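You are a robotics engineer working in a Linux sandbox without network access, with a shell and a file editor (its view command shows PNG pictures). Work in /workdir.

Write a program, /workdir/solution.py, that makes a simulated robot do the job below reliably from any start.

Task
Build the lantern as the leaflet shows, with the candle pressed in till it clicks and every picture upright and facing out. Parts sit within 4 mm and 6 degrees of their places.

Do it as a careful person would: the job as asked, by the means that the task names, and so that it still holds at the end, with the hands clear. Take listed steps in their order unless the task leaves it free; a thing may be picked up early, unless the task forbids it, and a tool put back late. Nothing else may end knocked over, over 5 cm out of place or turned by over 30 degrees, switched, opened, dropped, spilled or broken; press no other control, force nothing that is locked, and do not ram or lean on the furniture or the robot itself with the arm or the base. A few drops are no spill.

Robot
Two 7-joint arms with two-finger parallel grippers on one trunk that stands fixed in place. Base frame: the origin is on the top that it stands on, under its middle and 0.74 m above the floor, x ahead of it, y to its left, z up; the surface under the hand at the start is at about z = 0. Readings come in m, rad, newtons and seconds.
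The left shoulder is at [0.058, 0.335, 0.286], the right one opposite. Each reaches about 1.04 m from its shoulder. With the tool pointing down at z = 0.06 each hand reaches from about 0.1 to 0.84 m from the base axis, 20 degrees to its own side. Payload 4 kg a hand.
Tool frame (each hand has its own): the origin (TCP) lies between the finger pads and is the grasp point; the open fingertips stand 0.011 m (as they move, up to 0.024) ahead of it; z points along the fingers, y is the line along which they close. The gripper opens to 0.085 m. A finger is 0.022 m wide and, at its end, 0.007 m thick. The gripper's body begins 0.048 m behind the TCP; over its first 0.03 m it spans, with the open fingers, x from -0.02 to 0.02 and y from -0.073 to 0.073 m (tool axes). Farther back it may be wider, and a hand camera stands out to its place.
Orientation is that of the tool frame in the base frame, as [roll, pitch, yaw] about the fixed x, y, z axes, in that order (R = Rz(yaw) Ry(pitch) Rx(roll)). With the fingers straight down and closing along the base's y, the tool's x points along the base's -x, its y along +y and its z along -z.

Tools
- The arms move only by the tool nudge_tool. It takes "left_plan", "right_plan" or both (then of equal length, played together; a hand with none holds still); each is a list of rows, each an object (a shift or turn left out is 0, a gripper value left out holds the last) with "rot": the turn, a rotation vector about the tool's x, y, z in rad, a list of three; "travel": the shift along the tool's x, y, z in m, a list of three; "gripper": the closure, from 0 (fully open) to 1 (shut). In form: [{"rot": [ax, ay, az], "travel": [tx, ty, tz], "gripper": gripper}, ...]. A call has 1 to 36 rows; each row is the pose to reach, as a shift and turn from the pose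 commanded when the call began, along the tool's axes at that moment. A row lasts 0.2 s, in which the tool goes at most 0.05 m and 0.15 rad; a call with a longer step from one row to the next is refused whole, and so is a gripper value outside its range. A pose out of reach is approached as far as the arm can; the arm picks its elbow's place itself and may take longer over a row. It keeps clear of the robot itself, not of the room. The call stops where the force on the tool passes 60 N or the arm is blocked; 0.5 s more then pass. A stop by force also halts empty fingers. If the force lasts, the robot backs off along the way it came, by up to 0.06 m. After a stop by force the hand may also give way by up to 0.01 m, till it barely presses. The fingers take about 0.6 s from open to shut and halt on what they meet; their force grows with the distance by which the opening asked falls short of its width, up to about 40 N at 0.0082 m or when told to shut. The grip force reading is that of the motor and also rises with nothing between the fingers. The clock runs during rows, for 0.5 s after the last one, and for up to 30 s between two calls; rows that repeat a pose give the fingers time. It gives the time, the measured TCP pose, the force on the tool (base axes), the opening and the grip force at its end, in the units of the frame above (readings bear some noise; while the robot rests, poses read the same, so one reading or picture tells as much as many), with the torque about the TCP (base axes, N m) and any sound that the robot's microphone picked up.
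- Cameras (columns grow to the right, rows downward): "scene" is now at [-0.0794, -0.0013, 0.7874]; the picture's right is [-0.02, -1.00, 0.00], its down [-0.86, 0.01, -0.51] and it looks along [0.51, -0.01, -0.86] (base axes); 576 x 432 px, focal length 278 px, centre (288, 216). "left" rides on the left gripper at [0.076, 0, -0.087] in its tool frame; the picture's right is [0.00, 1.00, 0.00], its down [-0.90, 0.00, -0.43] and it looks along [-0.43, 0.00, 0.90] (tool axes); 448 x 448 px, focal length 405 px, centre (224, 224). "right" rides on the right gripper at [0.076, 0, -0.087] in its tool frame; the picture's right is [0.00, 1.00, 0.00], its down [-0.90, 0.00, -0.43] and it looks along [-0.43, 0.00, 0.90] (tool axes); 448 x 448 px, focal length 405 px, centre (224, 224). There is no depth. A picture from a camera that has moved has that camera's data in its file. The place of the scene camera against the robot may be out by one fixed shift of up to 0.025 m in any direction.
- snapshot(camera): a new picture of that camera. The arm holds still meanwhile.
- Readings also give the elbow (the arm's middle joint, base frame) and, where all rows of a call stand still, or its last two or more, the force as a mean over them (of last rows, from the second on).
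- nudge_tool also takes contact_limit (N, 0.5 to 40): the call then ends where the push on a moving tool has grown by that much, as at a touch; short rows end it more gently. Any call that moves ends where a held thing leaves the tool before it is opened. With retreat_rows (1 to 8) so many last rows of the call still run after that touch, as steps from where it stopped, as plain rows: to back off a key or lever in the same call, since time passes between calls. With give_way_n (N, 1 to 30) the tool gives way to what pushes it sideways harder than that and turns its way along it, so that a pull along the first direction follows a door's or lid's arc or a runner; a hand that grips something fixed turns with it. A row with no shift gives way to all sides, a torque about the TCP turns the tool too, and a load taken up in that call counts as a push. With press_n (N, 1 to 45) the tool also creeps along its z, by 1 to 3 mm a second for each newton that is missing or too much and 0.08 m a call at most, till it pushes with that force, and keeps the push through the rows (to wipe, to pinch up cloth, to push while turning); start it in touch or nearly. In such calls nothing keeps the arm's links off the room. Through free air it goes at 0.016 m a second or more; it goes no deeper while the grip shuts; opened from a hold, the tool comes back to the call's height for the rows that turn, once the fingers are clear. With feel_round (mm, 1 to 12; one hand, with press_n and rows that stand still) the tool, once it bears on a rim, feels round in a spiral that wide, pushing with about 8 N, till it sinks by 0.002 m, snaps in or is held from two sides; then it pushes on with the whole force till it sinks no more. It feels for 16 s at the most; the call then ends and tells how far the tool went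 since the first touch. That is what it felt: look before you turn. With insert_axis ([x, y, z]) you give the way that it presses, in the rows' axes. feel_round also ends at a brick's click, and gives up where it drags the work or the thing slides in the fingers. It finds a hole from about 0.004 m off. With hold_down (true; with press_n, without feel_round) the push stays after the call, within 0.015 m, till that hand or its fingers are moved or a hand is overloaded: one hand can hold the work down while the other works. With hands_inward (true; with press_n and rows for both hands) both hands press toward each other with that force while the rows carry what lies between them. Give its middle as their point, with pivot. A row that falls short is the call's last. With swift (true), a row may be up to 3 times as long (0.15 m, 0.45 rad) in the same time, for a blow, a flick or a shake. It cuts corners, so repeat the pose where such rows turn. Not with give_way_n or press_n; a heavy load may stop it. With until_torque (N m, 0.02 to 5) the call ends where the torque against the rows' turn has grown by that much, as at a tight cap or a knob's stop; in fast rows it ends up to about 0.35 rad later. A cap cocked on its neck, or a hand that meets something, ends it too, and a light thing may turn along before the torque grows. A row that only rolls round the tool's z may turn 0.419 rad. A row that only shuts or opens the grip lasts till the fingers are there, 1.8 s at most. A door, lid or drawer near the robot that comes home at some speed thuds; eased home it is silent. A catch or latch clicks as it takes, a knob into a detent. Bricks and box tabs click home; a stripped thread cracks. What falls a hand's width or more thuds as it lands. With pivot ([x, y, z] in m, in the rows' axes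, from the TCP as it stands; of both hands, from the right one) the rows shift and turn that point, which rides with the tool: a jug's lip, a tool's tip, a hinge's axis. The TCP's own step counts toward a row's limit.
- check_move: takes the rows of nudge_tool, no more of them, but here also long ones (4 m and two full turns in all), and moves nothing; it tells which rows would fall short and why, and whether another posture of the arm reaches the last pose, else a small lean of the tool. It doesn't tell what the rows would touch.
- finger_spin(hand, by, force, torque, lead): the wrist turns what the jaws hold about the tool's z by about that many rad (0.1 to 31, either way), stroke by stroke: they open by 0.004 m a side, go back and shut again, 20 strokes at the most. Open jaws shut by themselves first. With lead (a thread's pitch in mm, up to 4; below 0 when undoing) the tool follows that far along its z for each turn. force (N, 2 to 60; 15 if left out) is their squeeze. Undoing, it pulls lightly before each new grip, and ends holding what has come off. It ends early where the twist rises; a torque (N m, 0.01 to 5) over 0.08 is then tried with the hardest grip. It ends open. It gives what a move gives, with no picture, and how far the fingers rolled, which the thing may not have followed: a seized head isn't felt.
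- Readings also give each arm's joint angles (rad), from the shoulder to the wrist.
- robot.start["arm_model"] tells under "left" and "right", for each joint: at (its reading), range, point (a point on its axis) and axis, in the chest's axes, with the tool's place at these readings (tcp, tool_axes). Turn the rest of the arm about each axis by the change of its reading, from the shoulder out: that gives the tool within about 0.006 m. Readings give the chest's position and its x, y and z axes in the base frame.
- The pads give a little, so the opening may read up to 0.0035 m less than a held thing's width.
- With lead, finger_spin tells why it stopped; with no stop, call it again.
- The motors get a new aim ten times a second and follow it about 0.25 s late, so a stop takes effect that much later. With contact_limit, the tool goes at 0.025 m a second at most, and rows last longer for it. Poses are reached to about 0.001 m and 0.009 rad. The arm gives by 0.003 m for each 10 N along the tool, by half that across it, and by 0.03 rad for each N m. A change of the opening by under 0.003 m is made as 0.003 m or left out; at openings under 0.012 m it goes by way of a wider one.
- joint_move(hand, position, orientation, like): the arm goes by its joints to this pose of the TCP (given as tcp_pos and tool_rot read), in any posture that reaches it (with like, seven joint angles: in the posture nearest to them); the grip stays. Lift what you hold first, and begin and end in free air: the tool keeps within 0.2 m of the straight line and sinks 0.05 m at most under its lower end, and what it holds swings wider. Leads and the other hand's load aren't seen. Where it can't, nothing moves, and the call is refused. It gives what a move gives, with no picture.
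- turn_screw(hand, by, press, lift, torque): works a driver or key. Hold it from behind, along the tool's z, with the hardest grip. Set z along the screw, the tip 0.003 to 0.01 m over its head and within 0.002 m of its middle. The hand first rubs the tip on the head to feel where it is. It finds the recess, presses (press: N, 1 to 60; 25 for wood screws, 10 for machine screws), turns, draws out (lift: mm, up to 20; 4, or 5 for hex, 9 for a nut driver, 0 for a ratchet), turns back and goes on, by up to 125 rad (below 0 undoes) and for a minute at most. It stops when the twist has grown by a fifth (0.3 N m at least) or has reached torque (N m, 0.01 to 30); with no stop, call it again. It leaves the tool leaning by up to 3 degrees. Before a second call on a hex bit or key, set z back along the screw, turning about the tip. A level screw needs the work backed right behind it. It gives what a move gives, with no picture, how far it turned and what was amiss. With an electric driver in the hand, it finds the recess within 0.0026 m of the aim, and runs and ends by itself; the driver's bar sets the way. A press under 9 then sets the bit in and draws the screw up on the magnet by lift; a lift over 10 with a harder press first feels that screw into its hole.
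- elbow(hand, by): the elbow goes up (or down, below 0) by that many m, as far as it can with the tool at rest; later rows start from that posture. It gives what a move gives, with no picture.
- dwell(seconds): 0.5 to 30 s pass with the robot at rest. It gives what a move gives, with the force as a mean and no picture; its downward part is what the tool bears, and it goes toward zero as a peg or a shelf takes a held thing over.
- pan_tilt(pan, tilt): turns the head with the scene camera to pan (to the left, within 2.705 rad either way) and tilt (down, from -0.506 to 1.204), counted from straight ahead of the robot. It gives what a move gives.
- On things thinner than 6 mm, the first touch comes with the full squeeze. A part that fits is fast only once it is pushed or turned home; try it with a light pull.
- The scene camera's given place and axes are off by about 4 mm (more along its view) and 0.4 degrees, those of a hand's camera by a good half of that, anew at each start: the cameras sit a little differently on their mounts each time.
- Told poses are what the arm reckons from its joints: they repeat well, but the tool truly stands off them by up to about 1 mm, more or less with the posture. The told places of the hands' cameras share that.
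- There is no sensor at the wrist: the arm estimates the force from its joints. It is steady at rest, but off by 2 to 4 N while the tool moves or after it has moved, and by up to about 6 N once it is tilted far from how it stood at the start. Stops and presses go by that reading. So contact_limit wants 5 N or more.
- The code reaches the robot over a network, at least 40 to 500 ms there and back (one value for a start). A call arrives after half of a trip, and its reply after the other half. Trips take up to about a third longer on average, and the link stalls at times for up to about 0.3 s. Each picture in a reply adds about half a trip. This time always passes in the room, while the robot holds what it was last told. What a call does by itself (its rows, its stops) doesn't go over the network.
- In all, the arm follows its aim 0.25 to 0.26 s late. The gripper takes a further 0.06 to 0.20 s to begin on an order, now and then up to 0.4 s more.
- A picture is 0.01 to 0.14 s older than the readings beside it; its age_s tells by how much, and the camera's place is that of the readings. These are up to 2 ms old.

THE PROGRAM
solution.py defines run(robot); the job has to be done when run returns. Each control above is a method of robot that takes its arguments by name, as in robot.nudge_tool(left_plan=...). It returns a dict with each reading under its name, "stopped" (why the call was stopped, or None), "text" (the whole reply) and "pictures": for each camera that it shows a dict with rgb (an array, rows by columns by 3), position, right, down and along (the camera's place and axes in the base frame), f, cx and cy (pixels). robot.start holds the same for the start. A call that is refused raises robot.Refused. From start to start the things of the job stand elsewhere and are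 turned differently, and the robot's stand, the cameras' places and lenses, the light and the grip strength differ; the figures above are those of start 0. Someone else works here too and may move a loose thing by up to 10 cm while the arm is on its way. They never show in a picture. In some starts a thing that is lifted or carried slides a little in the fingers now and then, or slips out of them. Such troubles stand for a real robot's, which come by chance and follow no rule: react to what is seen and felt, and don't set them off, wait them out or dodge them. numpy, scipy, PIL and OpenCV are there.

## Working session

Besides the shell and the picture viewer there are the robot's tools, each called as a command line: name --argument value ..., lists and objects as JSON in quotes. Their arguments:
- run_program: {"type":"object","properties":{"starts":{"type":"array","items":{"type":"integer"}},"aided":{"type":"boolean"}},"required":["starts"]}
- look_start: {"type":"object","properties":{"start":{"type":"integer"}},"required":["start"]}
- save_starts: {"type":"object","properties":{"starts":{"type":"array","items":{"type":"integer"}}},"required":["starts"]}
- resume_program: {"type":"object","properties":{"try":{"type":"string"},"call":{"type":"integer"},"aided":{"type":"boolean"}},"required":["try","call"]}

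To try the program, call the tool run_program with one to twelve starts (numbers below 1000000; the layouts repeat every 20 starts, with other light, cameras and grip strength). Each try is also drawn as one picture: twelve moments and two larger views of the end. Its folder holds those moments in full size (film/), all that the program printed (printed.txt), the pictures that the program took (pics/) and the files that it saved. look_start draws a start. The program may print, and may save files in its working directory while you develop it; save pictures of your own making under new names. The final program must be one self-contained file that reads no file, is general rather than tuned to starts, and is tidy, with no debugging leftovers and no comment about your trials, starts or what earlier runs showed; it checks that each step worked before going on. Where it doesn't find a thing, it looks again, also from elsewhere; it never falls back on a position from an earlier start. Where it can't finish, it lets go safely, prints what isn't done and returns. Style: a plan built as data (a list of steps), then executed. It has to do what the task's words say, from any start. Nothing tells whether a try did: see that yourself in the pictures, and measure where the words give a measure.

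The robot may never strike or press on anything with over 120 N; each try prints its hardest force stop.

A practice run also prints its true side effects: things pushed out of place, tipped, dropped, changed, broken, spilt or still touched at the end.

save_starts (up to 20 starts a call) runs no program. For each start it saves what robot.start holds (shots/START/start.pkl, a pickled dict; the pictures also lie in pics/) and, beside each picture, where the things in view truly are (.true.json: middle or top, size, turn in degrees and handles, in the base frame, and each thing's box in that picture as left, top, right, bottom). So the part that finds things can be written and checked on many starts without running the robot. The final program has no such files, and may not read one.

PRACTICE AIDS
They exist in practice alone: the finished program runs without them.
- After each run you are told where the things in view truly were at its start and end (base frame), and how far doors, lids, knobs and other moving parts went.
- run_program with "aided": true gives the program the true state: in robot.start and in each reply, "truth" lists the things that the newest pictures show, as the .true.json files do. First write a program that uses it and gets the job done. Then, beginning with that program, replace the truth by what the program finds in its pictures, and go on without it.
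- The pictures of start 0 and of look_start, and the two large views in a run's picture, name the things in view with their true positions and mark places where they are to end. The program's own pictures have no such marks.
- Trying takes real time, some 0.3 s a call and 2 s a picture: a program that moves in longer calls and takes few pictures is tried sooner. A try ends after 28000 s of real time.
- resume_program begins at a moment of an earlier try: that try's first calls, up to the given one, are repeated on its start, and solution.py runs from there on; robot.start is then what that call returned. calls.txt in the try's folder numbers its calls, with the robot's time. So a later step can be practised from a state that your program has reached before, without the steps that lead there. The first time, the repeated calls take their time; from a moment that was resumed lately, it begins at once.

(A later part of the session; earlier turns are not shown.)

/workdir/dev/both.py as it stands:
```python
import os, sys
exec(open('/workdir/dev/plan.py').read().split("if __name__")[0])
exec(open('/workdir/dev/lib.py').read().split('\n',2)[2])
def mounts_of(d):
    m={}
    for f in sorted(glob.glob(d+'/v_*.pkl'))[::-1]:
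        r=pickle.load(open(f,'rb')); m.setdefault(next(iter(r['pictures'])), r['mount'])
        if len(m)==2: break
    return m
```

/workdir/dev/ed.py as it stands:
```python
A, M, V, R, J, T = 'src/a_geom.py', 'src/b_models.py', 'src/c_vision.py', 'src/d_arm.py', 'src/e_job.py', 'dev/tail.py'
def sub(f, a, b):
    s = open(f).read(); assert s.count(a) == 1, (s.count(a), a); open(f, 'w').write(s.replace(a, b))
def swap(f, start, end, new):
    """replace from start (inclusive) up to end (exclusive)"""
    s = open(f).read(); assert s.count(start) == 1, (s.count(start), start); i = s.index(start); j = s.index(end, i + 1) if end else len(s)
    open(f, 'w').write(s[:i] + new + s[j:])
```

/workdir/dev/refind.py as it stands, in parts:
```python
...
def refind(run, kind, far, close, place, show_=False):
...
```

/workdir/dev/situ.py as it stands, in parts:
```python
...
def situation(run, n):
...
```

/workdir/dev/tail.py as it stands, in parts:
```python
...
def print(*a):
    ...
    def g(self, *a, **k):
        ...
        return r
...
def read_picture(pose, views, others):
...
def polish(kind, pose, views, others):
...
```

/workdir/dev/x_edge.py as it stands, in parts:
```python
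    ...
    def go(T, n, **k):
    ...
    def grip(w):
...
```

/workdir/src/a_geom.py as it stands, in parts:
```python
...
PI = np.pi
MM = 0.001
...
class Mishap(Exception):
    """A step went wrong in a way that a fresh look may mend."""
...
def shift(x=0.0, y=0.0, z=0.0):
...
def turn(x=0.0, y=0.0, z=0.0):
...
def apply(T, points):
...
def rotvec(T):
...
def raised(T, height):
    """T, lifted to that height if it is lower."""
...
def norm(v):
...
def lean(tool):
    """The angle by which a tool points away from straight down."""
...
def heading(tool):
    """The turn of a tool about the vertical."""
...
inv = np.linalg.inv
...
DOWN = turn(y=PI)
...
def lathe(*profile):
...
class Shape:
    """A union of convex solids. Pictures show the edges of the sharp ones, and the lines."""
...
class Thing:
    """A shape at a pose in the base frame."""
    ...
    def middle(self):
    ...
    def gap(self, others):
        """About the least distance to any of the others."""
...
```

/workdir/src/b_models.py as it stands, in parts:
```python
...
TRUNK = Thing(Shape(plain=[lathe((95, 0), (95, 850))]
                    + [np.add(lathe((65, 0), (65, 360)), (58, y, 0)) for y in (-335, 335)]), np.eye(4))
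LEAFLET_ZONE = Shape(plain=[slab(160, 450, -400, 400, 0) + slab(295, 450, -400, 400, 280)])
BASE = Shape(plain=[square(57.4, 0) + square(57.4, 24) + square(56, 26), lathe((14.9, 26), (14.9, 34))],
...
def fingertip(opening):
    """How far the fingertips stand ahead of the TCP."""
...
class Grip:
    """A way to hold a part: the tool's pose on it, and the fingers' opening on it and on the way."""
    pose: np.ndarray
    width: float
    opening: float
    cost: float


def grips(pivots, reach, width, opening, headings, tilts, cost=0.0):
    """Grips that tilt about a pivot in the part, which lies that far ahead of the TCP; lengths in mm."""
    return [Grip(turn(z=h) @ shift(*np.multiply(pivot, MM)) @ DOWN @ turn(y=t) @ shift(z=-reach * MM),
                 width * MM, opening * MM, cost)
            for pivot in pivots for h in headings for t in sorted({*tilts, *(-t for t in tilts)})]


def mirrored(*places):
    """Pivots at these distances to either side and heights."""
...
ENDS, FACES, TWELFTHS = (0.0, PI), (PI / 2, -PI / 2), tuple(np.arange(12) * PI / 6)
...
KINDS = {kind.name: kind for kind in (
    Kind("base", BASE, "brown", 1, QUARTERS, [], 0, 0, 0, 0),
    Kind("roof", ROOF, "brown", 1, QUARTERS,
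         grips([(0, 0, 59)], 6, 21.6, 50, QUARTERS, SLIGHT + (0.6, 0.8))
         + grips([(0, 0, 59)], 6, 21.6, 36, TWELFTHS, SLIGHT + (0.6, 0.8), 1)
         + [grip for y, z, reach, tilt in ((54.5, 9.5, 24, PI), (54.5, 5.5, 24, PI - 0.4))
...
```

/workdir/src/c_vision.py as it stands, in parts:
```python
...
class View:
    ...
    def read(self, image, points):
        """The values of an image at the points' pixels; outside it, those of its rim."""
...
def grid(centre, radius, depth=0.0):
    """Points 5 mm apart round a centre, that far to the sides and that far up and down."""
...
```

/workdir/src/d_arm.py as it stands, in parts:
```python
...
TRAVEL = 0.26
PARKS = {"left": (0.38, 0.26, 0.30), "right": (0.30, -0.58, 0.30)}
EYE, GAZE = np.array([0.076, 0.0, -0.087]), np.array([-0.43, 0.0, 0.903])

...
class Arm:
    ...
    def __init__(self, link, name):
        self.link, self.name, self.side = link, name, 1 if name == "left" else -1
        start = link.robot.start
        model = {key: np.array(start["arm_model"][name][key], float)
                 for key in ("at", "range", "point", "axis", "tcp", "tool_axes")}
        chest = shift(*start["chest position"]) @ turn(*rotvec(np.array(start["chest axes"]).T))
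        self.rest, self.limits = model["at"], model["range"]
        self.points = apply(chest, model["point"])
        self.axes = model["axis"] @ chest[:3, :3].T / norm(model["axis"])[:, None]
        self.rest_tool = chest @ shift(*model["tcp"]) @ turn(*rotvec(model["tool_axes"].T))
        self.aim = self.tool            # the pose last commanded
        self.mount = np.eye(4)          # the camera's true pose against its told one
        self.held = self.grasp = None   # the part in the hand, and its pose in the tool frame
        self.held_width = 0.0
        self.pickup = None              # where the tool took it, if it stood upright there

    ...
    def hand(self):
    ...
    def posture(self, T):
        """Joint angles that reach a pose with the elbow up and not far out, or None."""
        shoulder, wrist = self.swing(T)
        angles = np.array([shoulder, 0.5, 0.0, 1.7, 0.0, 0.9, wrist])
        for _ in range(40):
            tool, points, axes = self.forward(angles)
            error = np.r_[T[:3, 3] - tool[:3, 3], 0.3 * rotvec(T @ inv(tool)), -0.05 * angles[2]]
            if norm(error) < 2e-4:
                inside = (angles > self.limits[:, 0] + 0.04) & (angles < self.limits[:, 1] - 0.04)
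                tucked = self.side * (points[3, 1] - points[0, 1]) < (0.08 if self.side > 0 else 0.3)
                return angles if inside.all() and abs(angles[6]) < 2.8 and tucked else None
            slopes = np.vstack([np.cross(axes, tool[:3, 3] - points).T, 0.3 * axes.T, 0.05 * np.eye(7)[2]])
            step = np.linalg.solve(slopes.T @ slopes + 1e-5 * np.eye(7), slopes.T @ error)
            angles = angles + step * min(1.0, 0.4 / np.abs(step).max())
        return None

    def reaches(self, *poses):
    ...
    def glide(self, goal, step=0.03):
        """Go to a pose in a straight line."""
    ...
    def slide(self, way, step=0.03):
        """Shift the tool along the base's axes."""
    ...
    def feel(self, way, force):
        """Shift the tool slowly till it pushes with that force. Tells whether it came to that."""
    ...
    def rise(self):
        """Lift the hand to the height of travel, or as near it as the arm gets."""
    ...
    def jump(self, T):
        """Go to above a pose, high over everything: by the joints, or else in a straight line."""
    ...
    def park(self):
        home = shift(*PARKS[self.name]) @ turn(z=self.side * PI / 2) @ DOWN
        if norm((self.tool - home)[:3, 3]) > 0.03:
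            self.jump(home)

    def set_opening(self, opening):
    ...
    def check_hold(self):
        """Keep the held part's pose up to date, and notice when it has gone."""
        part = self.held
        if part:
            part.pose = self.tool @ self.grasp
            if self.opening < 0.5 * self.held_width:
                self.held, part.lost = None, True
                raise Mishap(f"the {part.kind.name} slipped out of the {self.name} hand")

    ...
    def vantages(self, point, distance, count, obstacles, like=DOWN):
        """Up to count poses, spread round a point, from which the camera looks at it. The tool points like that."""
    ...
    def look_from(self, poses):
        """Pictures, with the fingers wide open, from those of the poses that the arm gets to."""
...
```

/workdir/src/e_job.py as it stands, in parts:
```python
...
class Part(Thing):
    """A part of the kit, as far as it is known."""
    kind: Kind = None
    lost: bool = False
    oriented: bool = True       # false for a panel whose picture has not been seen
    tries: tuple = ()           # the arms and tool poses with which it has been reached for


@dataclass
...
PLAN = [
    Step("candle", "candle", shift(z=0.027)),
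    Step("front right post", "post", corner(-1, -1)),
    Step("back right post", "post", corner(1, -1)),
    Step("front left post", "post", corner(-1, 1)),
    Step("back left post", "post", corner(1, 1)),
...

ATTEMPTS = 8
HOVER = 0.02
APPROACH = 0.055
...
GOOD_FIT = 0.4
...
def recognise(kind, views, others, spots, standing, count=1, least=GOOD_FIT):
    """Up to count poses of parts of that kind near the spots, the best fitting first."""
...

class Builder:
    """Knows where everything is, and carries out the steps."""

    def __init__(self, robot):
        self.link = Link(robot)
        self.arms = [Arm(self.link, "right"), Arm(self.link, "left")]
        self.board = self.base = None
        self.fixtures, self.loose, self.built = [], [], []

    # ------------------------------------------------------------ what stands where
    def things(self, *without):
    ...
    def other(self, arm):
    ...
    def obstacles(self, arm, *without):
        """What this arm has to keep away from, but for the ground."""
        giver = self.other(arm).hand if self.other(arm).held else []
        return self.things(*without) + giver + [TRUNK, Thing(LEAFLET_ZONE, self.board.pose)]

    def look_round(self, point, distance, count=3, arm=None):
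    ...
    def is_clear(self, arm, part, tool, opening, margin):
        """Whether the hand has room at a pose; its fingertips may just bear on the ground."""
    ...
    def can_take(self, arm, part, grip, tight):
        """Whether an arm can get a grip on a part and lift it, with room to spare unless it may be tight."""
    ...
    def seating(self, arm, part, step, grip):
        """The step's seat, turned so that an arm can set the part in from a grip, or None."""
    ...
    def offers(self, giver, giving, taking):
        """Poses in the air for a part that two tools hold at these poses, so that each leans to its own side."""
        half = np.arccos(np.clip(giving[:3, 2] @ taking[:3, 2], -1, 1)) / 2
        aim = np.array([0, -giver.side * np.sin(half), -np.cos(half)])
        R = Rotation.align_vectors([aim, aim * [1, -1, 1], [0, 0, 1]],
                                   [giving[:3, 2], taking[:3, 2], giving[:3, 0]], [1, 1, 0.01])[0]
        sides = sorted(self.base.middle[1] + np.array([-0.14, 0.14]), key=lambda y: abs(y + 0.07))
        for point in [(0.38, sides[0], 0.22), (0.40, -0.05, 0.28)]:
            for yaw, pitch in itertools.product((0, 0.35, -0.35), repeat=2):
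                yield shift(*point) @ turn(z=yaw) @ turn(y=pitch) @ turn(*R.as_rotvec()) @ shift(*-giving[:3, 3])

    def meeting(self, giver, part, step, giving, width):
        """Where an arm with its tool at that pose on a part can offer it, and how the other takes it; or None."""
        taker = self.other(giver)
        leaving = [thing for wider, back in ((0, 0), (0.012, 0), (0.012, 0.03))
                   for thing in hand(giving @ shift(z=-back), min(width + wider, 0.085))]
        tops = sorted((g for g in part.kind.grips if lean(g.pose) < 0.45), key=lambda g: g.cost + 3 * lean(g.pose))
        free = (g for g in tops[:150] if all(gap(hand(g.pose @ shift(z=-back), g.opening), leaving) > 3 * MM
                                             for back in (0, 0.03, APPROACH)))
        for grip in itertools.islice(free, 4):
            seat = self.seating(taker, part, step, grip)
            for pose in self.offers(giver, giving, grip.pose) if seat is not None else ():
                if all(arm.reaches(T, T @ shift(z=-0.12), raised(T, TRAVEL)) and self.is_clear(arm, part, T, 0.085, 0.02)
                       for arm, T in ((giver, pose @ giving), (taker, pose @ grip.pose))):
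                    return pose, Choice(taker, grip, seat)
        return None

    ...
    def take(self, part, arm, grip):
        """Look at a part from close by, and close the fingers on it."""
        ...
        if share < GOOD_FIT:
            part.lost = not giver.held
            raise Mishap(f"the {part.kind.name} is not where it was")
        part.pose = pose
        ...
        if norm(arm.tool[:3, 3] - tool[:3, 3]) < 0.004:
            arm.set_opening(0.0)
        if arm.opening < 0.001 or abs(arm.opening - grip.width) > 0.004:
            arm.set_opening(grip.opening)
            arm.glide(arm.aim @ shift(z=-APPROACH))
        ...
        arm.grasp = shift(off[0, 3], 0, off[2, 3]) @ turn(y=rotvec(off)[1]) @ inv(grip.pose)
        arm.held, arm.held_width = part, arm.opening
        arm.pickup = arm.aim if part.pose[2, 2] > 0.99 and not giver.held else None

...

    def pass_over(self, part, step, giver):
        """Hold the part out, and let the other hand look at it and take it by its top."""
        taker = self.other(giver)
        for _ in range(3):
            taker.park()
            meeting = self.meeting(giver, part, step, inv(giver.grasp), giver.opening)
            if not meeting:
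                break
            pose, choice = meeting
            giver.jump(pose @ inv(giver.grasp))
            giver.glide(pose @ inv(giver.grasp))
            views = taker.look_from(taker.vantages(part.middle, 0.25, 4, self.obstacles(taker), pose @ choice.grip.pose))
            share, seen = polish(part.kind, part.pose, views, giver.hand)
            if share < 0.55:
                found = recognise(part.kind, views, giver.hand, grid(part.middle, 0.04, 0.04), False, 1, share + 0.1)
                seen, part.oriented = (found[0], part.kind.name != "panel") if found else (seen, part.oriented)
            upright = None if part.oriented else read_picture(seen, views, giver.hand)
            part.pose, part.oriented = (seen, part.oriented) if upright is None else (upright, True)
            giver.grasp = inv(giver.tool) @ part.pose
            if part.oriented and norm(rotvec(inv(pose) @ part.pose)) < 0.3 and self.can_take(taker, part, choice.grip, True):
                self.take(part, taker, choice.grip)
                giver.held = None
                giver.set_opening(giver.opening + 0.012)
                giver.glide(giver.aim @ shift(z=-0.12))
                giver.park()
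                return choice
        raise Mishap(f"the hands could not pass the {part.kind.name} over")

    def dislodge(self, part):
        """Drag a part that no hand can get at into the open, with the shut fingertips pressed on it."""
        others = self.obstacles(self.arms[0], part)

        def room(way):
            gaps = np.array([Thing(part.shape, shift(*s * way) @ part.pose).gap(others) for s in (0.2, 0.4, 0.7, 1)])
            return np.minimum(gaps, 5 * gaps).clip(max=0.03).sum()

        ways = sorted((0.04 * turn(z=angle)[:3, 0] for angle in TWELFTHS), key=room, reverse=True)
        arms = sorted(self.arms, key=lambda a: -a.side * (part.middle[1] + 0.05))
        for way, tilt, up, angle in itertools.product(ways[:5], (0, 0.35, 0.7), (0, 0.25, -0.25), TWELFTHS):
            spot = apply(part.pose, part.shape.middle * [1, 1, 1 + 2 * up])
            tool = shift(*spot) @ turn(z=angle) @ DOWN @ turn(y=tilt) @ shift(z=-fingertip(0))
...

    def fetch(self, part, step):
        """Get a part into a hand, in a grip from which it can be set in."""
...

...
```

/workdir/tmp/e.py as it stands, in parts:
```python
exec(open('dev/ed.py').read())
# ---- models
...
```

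View /workdir/tmp/z.png

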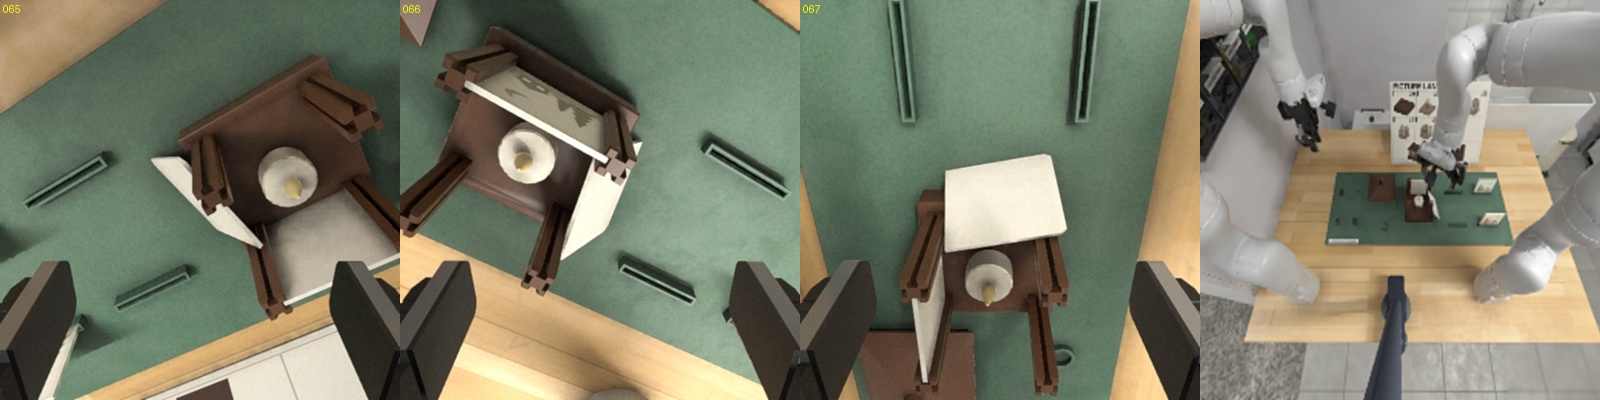

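```bash
cd /workdir; python - <<'EOF'
exec(open('dev/ed.py').read())
# gentle squeeze
sub(M, '''    opening: float
    cost: float

''', '''    opening: float
    cost: float

    @property
    def squeeze(self):
        """The opening to ask for: shut, but gently across a panel, which only the very fingertips hold."""
        return self.width - 0.004 if self.width > 0.07 else 0.0

    def holds(self, opening):
        return (self.width + self.squeeze) / 2 < opening < self.width + 0.004

''')
sub(R, '''        self.held = self.grasp = None   # the part in the hand, and its pose in the tool frame
        self.held_width = 0.0
''', '''        self.held = self.grip = None    # the part in the hand, and how it was taken
        self.grasp = None               # its pose in the tool frame
''')
sub(R, "if self.opening < 0.5 * self.held_width:", "if not self.grip.holds(min(self.opening, self.grip.width)):")
sub(J, '''            arm.set_opening(0.0)
        if arm.opening < 0.001 or abs(arm.opening - grip.width) > 0.004:
''', '''            arm.set_opening(grip.squeeze)
        if not grip.holds(arm.opening):
''')
sub(J, "arm.held, arm.held_width = part, arm.opening", "arm.held, arm.grip = part, grip")
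# wrist limit
sub(R, '''        """Joint angles that reach a pose with the elbow up and not far out, or None."""''', '''        """Joint angles that reach a pose with the elbow up and the arm not far out to the side, or None."""''')
sub(R, "tucked = self.side * (points[3, 1] - points[0, 1]) < (0.08 if self.side > 0 else 0.3)", "tucked = (self.side * points[:, 1]).max() < ELBOW_ROOM[self.name]")
sub(R, "EYE, GAZE", "ELBOW_ROOM = {\"left\": 0.415, \"right\": 0.70}\nEYE, GAZE")
sub(R, '''        self.aim = self.tool            # the pose''', '''        self.home = shift(*PARKS[name]) @ turn(z=self.side * PI / 2) @ DOWN
        self.aim = self.tool            # the pose''')
sub(R, '''        home = shift(*PARKS[self.name]) @ turn(z=self.side * PI / 2) @ DOWN
        if norm((self.tool - home)[:3, 3]) > 0.03:
            self.jump(home)
''', '''        if norm((self.tool - self.home)[:3, 3]) > 0.03:
            self.jump(self.home)
''')
sub(M, "LEAFLET_ZONE =", "PARKED_ARM = Shape(plain=[lathe((70, -600), (70, 20))])\nLEAFLET_ZONE =")
sub(J, '''        giver = self.other(arm).hand if self.other(arm).held else []
        return self.things(*without) + giver + [TRUNK, Thing(LEAFLET_ZONE, self.board.pose)]
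''', '''        parked = Thing(PARKED_ARM, self.other(arm).home)
        return self.things(*without) + [TRUNK, parked, Thing(LEAFLET_ZONE, self.board.pose)]
''')
swap(J, "    def pass_over(self", "    def fetch(self", '''    def pass_over(self, part, step, giver):
        """Hold the part out, and let the other hand look at it and take it by its top."""
        taker = self.other(giver)
        for _ in range(3):
            taker.park()
            meeting = self.meeting(giver, part, step, inv(giver.grasp), giver.opening)
            if not meeting:
                break
            pose, choice = meeting
            giver.jump(pose @ inv(giver.grasp))
            giver.glide(pose @ inv(giver.grasp))
            self.inspect_offer(giver, pose @ choice.grip.pose)
            if (part.oriented and norm(rotvec(inv(pose) @ part.pose)) < 0.3
                    and self.can_take(taker, part, choice.grip, True)
                    and leaves_room(inv(giver.grasp), giver.opening, choice.grip, 0.5 * MM)):
                self.take(part, taker, choice.grip)
                giver.held = None
                giver.set_opening(giver.opening + 0.012)
                giver.glide(giver.aim @ shift(z=-0.12))
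                giver.park()
                return choice
        raise Mishap(f"the hands could not pass the {part.kind.name} over")

    def inspect_offer(self, giver, like):
        """Measure how a held part sits in the fingers, with the other hand's camera pointing like that."""
        part, taker = giver.held, self.other(giver)
        views = taker.look_from(taker.vantages(part.middle, 0.25, 4, self.obstacles(taker) + giver.hand, like))
        share, seen = polish(part.kind, part.pose, views, giver.hand)
        if share < 0.55:
            for pose in recognise(part.kind, views, giver.hand, grid(part.middle, 0.04, 0.04), False, 1, share):
                share, seen = polish(part.kind, pose, views, giver.hand)
        if share < GOOD_FIT:
            raise Mishap(f"the {part.kind.name} could not be made out in the {giver.name} hand")
        if part.kind.name == "panel" and not (part.oriented and norm(rotvec(inv(seen) @ part.pose)) < 0.5):
            upright = read_picture(seen, views, giver.hand)
            part.oriented = upright is not None
            seen = upright if part.oriented else seen
        part.pose, giver.grasp = seen, inv(giver.tool) @ seen

    def strokes(self, part, others):
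        """Ways to get a part into the open with shut fingertips: their pose, their way and whether they press."""
        def room(way):
            gaps = np.array([Thing(part.shape, shift(*s * way) @ part.pose).gap(others) for s in (0.2, 0.4, 0.7, 1)])
            return np.minimum(gaps, 5 * gaps).clip(max=0.03).sum()

        skin = apply(part.pose, part.shape.skin)
        top = skin[skin[:, 2] > skin[:, 2].max() - 0.005].mean(0) - [0, 0, 0.008]
        flat = part.kind.name == "panel" and abs(part.pose[2, 0]) > 0.85
        ways = sorted((0.05 * turn(z=angle)[:3, 0] for angle in TWELFTHS), key=room, reverse=True)
        for way, press in itertools.product(ways[:6], (flat, not flat)):
            spots = [(part.middle + point) / 2 for point in (part.middle, *skin[::len(skin) // 5])]
            for tilt, spot, angle in itertools.product((0, 0.35), spots if press else [top, *spots], TWELFTHS):
                tool = shift(*spot) @ turn(z=angle) @ DOWN @ turn(y=tilt) @ shift(z=-fingertip(0))
                back = shift(z=0.002) if press else shift(*-0.1 * way)
                while gap(hand(tool, 0) + hand(shift(z=0.02) @ tool, 0), [part]) < (0 if press else 0.003):
                    tool = back @ tool
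                yield tool, way, press

    def dislodge(self, part):
        """Push or drag a part that no hand can get at into the open, each time in another way."""
        arms = sorted(self.arms, key=lambda a: -a.side * (part.middle[1] + 0.05))
        for (tool, way, press), arm in itertools.product(self.strokes(part, self.obstacles(arms[0], part)), arms):
            poses = [shift(z=0.04) @ tool, tool, shift(*way / 2) @ tool, shift(*way) @ tool]
            if (not any(press == pressed and norm(way - went) < 0.03 for went, pressed in part.strokes[-3:])
                    and all(self.is_clear(arm, part, T, 0, 2 * MM) for T in poses)
                    and arm.reaches(*poses, raised(tool, TRAVEL))):
                part.strokes += ((way, press),)
                self.other(arm).park()
                arm.jump(tool)
                arm.set_opening(0.0)
                arm.glide(poses[0])
                if arm.feel([0, 0, -0.04 - 0.015 * press], 6) == press:
                    arm.slide([0, 0, -0.001 * press])
                    arm.feel(way, 9)
                return arm.rise()

''')
sub(J, "        for (tool, way, press), arm in itertools.product(self.strokes(part, self.obstacles(arms[0], part)), arms):\n", "        strokes = self.strokes(part, self.obstacles(arms[0], part))\n        for tool, way, press, arm in ((*stroke, arm) for stroke in strokes for arm in arms):\n")
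sub(J, "has been reached for\n", "has been reached for\n    strokes: tuple = ()         # the ways in which it has been pushed or dragged\n")
swap(J, "        leaving = [thing for wider", "        for grip in itertools.islice(free, 4):", '''        tops = sorted((g for g in part.kind.grips if lean(g.pose) < 0.45), key=lambda g: g.cost + 3 * lean(g.pose))
        free = (grip for grip in tops[:150] if leaves_room(giving, width, grip, 4 * MM))
''')
sub(J, "class Builder:\n", '''def leaves_room(giving, width, grip, margin):
    """Whether a hand at that pose on a part lets the other come in for a grip, and can then open and go."""
    leaving = [thing for wider, back in ((0, 0), (0.012, 0), (0.012, 0.03))
               for thing in hand(giving @ shift(z=-back), min(width + wider, 0.085))]
    return all(gap(hand(grip.pose @ shift(z=-back), grip.opening), leaving) > margin for back in (0, 0.03, APPROACH))


class Builder:
''')
sub(J, "[(0.38, sides[0], 0.22), (0.40, -0.05, 0.28)]", "[(0.38, sides[0], 0.22), (0.40, -0.05, 0.28), (0.42, sides[1], 0.22)]")
sub(J, "arm.reaches(T, T @ shift(z=-0.12), raised(T, TRAVEL)) and self.is_clear(arm, part, T, 0.085, 0.02)", "arm.reaches(T, T @ shift(z=-0.16), raised(T, TRAVEL))\n                       and self.is_clear(arm, part, T, 0.085, 0.02)")
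sub(J, "ATTEMPTS = 8", "ATTEMPTS = 12")
EOF
(python dev/plan.py > tmp/plan.txt 2>&1 &); python dev/situ.py 019_start27 019_start28 019_start29 019_start30 019_start31 019_start32 018_start26 018_start23 2>&1 | cut -c1-200; cat tmp/plan.txt
```

```text
019_start27 049 panel [ 386. -148.   63.] up [0.63 0.05 0.78] True back panel -> right direct lean 0.44 head 3.0 glean 0.25 w 0.003 cost 0.00 at [ 0.  1. 78.] 0.8
019_start27 067 panel [ 324. -154.   41.] up [-0.98 -0.18 -0.01] False left panel -> NONE 27.1
019_start28 059 panel [268.  -4.  77.] up [-0.03  0.07  1.  ] True left panel -> left direct lean 0.07 head -2.7 glean 0.00 w 0.003 cost 1.30 at [ -0. -14.  80.] 1.2
019_start28 083 panel [287.   2.  78.] up [-0.    0.02  1.  ] True left panel -> left direct lean 0.02 head -3.1 glean 0.00 w 0.003 cost 0.00 at [-0. -0. 78.] 0.7
019_start28 097 panel [229. -96.  45.] up [-0.89  0.46 -0.  ] True right panel -> right PASS lean 0.23 head 2.7 glean 1.57 w 0.003 cost 2.00 at [-0. 46. 76.] 26.5
019_start28 110 panel [ 304. -472.    6.] up [ 0.89 -0.45 -0.1 ] False right panel -> right PASS lean 0.10 head 2.7 glean 1.57 w 0.075 cost 2.07 at [-11.   0.  44.] 0.6
019_start28 117 panel [ 373. -136.   17.] up [-0.5   0.87 -0.01] False right panel -> right PASS lean 0.20 head 2.1 glean 1.57 w 0.075 cost 2.07 at [-11.   0.  44.] 0.7
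019_start28 135 panel [ 281. -197.   10.] up [-0.03  1.   -0.01] False right panel -> right PASS lean 0.01 head -1.5 glean 1.57 w 0.075 cost 2.07 at [-11.   0.  44.] 1.9
019_start29 061 panel [ 396. -315.   10.] up [ 1.   -0.03  0.01] True right panel -> right PASS lean 0.01 head 3.1 glean 1.57 w 0.075 cost 2.07 at [11.  0. 44.] 2.0
019_start29 084 panel [194. -86.  23.] up [-0.95 -0.02 -0.31] False front panel -> right PASS lean 0.07 head 0.0 glean 1.82 w 0.075 cost 2.94 at [13.  0. 17.] 5.7
019_start29 091 panel [152. 209.  10.] up [-1.   -0.05  0.  ] False front panel -> left PASS lean 0.50 head -3.1 glean 2.07 w 0.075 cost 2.63 at [14. -0. 36.] 13.2
019_start29 114 roof [361.  70.  54.] up [0.1  0.21 0.97] True roof -> left direct lean 0.24 head 2.7 glean 0.00 w 0.0216 cost 0.00 at [-0.  0. 65.] 0.4
019_start30 055 panel [ 378. -200.   20.] up [ 0.08 -1.    0.03] True back panel -> left PASS lean 0.28 head 1.7 glean 1.57 w 0.075 cost 2.07 at [11.  0. 44.] 4.4
019_start30 098 panel [ 244. -339.   20.] up [ 0.31  0.95 -0.  ] False front panel -> left PASS lean 0.37 head 1.2 glean 1.32 w 0.075 cost 2.34 at [-13.   0.  47.] 10.6
019_start30 112 panel [ 280. -357.   20.] up [ 0.  1. -0.] False front panel -> right PASS lean 0.29 head 1.6 glean 1.57 w 0.075 cost 2.07 at [-11.   0.  44.] 0.9
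019_start30 119 panel [ 264. -356.   23.] up [-0.02  1.    0.  ] False front panel -> right PASS lean 0.50 head 1.6 glean 2.07 w 0.075 cost 2.63 at [-14.   0.  36.] 12.4
019_start30 126 panel [ 329. -252.    9.] up [-0.    1.   -0.01] False front panel -> right PASS lean 0.01 head -1.6 glean 1.57 w 0.075 cost 2.07 at [11.  0. 44.] 2.3
019_start31 055 panel [ 285. -162.   10.] up [ 0.9  -0.43  0.  ] True left panel -> right PASS lean 0.00 head 2.7 glean 1.57 w 0.075 cost 2.07 at [11.  0. 44.] 2.9
019_start31 074 panel [ 354. -215.   23.] up [ 0.89  0.4  -0.21] True right panel -> right PASS lean 0.10 head -2.7 glean 1.82 w 0.075 cost 2.34 at [13.  0. 41.] 1.4
019_start31 110 panel [365. 238.  23.] up [ 0.68 -0.73  0.01] True front panel -> NONE 20.1
019_start32 081 roof [319.  36.  36.] up [-0.04  0.71 -0.7 ] True roof -> left PASS lean 0.39 head -1.5 glean 2.74 w 0.003 cost 2.25 at [ -9. -54. -17.] 1.2
019_start32 088 roof [386. 108.  35.] up [-0.3   0.65 -0.7 ] True roof -> left PASS lean 0.39 head 2.0 glean 2.74 w 0.003 cost 2.25 at [ 54.  -9. -17.] 3.3
018_start26 029 post [296.  97.  15.] up [ 0.23 -0.97  0.  ] True front right post -> left PASS lean 0.02 head 1.8 glean 1.57 w 0.016 cost 0.66 at [  0. -16.  50.] 1.0
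018_start26 052 post [288.  22.  61.] up [ 0. -0.  1.] True front left post -> left direct lean 0.00 head 2.0 glean 0.00 w 0.016 cost 0.00 at [-0.  0. 94.] 0.5
018_start26 069 panel [ 395. -250.   52.] up [-0.  0.  1.] True back panel -> right direct lean 0.00 head -1.6 glean 0.00 w 0.003 cost 0.00 at [-0. -0. 78.] 0.6
018_start26 092 panel [ 395. -375.   52.] up [ 0. -0.  1.] True right panel -> right direct lean 0.00 head 1.6 glean 0.00 w 0.003 cost 0.00 at [-0.  0. 78.] 0.6
018_start26 109 panel [ 265. -375.   52.] up [0. 0. 1.] True front panel -> right direct lean 0.25 head 1.6 glean 0.25 w 0.003 cost 0.00 at [-0.  1. 78.] 4.7
018_start23 034 post [276. 157.  62.] up [-0.    0.66  0.75] True back right post -> left direct lean 0.09 head 1.6 glean 0.63 w 0.016 cost 0.66 at [-0.  9. 63.] 1.6
0.345 -0.04 28 can(0.26,0.10) l 0.00 1.6>2.4 | pos(0.27,0.23) l 0.00 3.1>3.1 | pos(0.39,0.23) l 0.00 3.1>-0.0 | pos(0.27,0.30) l 0.12 3.1>1.6 | pos(0.39,0.30) l 0.00 3.1>1.6 | pan(0.39,-0.20) r 0.03 -1.6>1.6 | pan(0.26,-0.20) r 0.03 -1.6>3.1 | pan(0.39,-0.33) r 0.03 -1.6>-0.0 | pan(0.26,-0.33) r 0.12 -1.6>-1.6 | roo(0.41,0.12) l 0.00 3.1>1.6
0.345 0.01 13 can(0.26,0.15) l 0.00 3.1>2.4 | pos(0.27,0.28) l 0.12 3.1>3.1 | pos(0.39,0.28) l 0.00 3.1>-0.0 | pos(0.27,0.35) l 0.12 3.1>1.6 | pos(0.39,0.35) l 0.00 3.1>1.6 | pan(0.39,-0.15) r 0.03 -1.6>1.6 | pan(0.26,-0.15) r 0.03 -1.6>3.1 | pan(0.39,-0.28) r 0.03 -1.6>-0.0 | pan(0.26,-0.28) r 0.12 -1.6>-1.6 | roo(0.41,0.17) l 0.00 3.1>1.6
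0.345 -0.14 10 can(0.26,0.00) l 0.00 1.6>2.4 | pos(0.27,0.12) l 0.00 3.1>3.1 | pos(0.39,0.12) l 0.00 3.1>-0.0 | pos(0.27,0.20) l 0.00 3.1>1.6 | pos(0.39,0.20) l 0.00 3.1>1.6 | pan(0.39,-0.30) r 0.03 -1.6>1.6 | pan(0.26,-0.30) r 0.25 -1.6>3.1 | pan(0.39,-0.43) r 0.03 1.6>-3.1 | pan(0.26,-0.43) r 0.03 1.6>1.6 | roo(0.41,0.02) l 0.00 3.1>1.6
0.345 -0.09 6 can(0.26,0.05) l 0.00 1.6>2.4 | pos(0.27,0.18) l 0.00 3.1>3.1 | pos(0.39,0.18) l 0.00 3.1>-0.0 | pos(0.27,0.25) l 0.00 3.1>1.6 | pos(0.39,0.25) l 0.00 3.1>1.6 | pan(0.39,-0.25) r 0.03 -1.6>1.6 | pan(0.26,-0.25) r 0.03 -1.6>3.1 | pan(0.39,-0.38) r 0.03 1.6>-3.1 | pan(0.26,-0.38) r 0.12 1.6>1.6 | roo(0.41,0.07) l 0.00 3.1>1.6
0.295 -0.04 51 can(0.21,0.10) l 0.00 1.6>2.4 | pos(0.22,0.23) l 0.12 3.1>3.1 | pos(0.34,0.23) l 0.00 3.1>-0.0 | pos(0.22,0.30) l 0.25 3.1>1.6 | pos(0.34,0.30) l 0.00 3.1>1.6 | pan(0.34,-0.20) r 0.03 -1.6>1.6 | pan(0.21,-0.20) r 0.12 -1.6>3.1 | pan(0.34,-0.33) r 0.03 -1.6>-0.0 | pan(0.21,-0.33) l 0.12 1.6>1.6 | roo(0.36,0.12) l 0.00 3.1>1.6
```

```bash
cd /workdir; cat > tmp/t3.py <<'EOF'
import re
exec(open('/workdir/dev/refind.py').read().split("if __name__ == '__main__':\n    refind")[0])
def get(run, n):
    b, L = situation(run, n)
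    kind, a, c, ori = re.findall(r'found (\w+) ' + n + r' \S+ \[(.*?)\] r\[(.*?)\] up .*? (True|False)', L)[0]
    K = KINDS[kind]; part = Part(K.shape, b.P(a, c), K.colour, K, oriented=ori == 'True'); b.loose.append(part)
    step = next((s for s in PLAN if s.kind == kind and not any(norm((t.pose - b.base.pose @ s.seat)[:3, 3]) < 0.005 for t in b.built)))
    return b, part, step
if __name__ == '__main__':
    b, part, step = get('019_start31', '110'); l, r = b.arms[1], b.arms[0]
    k = 0
    for g in part.kind.grips:
        T = part.pose @ g.pose
        if lean(T) < 1.1 and b.can_take(l, part, g, True):
            k += 1
            if k < 6: print(g.width, round(lean(T), 2), round(heading(T), 1), b.meeting(l, part, step, g.pose, g.width) is not None)
    print(k)
    tops = sorted((g for g in part.kind.grips if lean(g.pose) < 0.45), key=lambda g: g.cost + 3 * lean(g.pose))
    print([(b.seating(r, part, step, g) is not None, round(lean(g.pose), 2), round(heading(g.pose), 1)) for g in tops[:14]])
    for run, n in (('019_start27', '067'), ('016_start3', '064'), ('016_start2', '039'), ('016_start1', '185')):
        b, part, step = get(run, n); t = time.time(); print(run, np.round(part.middle * 1000))
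        for i in range(3):
            arms = sorted(b.arms, key=lambda a: -a.side * (part.middle[1] + 0.05))
            for tool, way, press, arm in ((*s, a) for s in b.strokes(part, b.obstacles(arms[0], part)) for a in arms):
                poses = [shift(z=0.04) @ tool, tool, shift(*way / 2) @ tool, shift(*way) @ tool]
                if (not any(press == pressed and norm(way - went) < 0.03 for went, pressed in part.strokes[-3:])
                    and all(b.is_clear(arm, part, T, 0, 2 * MM) for T in poses) and arm.reaches(*poses, raised(tool, TRAVEL))):
                    part.strokes += ((way, press),)
                    print('  ', arm.name, np.round(apply(tool, np.array([0, 0, fingertip(0)])) * 1000), round(lean(tool), 2), np.round(way * 1000), press, round(time.time() - t)); break
            else: print('   none', round(time.time() - t))
EOF
python tmp/t3.py
```

```text
0
[(True, np.float64(0.0), np.float64(1.6)), (True, np.float64(0.0), np.float64(-1.6)), (True, np.float64(0.12), np.float64(1.6)), (True, np.float64(0.12), np.float64(1.6)), (True, np.float64(0.12), np.float64(-1.6)), (True, np.float64(0.12), np.float64(-1.6)), (True, np.float64(0.25), np.float64(1.6)), (True, np.float64(0.25), np.float64(1.6)), (True, np.float64(0.25), np.float64(-1.6)), (True, np.float64(0.25), np.float64(-1.6)), (True, np.float64(0.4), np.float64(1.6)), (True, np.float64(0.4), np.float64(1.6)), (True, np.float64(0.4), np.float64(-1.6)), (False, np.float64(0.4), np.float64(-1.6))]
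019_start27 [ 324. -154.   41.]
   right [ 324. -154.   61.] 0.0 [ -0. -50.   0.] True 17
   right [ 324. -154.   67.] 0.0 [-43. -25.   0.] True 51
   right [ 324. -154.   67.] 0.0 [ 43. -25.   0.] True 148
016_start3 [ 488. -138.    9.]
   right [ 488. -138.   11.] 0.0 [-50.   0.   0.] True 0
   left [ 488. -138.   11.] 0.0 [-25.  43.   0.] True 39
   right [ 488. -138.   11.] 0.0 [-25. -43.   0.] True 91
016_start2 [ 365. -250.   27.]
   right [ 326. -261.   26.] 0.0 [50.  0.  0.] False 10
   right [ 356. -261.   46.] 0.0 [50.  0.  0.] True 36
   left [ 364. -264.   46.] 0.0 [ 25. -43.   0.] True 159
016_start1 [404. -72.  25.]
   right [404. -72.  33.] 0.0 [50.  0.  0.] True 1
   right [344. -72.  25.] 0.0 [50.  0.  0.] False 4
   right [404. -72.  33.] 0.0 [ -0. -50.   0.] True 28
```

```bash
cd /workdir; ls; wc -l src/*; cat mk.sh; cat dev/cfg.py
```

```text
__pycache__
dev
mk.sh
pics
runs
shots
solution.py
src
start0
tmp
  185 src/a_geom.py
  142 src/b_models.py
  247 src/c_vision.py
  210 src/d_arm.py
  731 src/e_job.py
 1515 total
#!/bin/sh
cd /workdir; cat src/[a-e]_*.py "$@" > solution.py; python -m py_compile solution.py && wc -l solution.py
SEED = 0
STEPS = 10
DROPS = dict(candle=0, post=0.0, panel=0.6, roof=0.6)
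```

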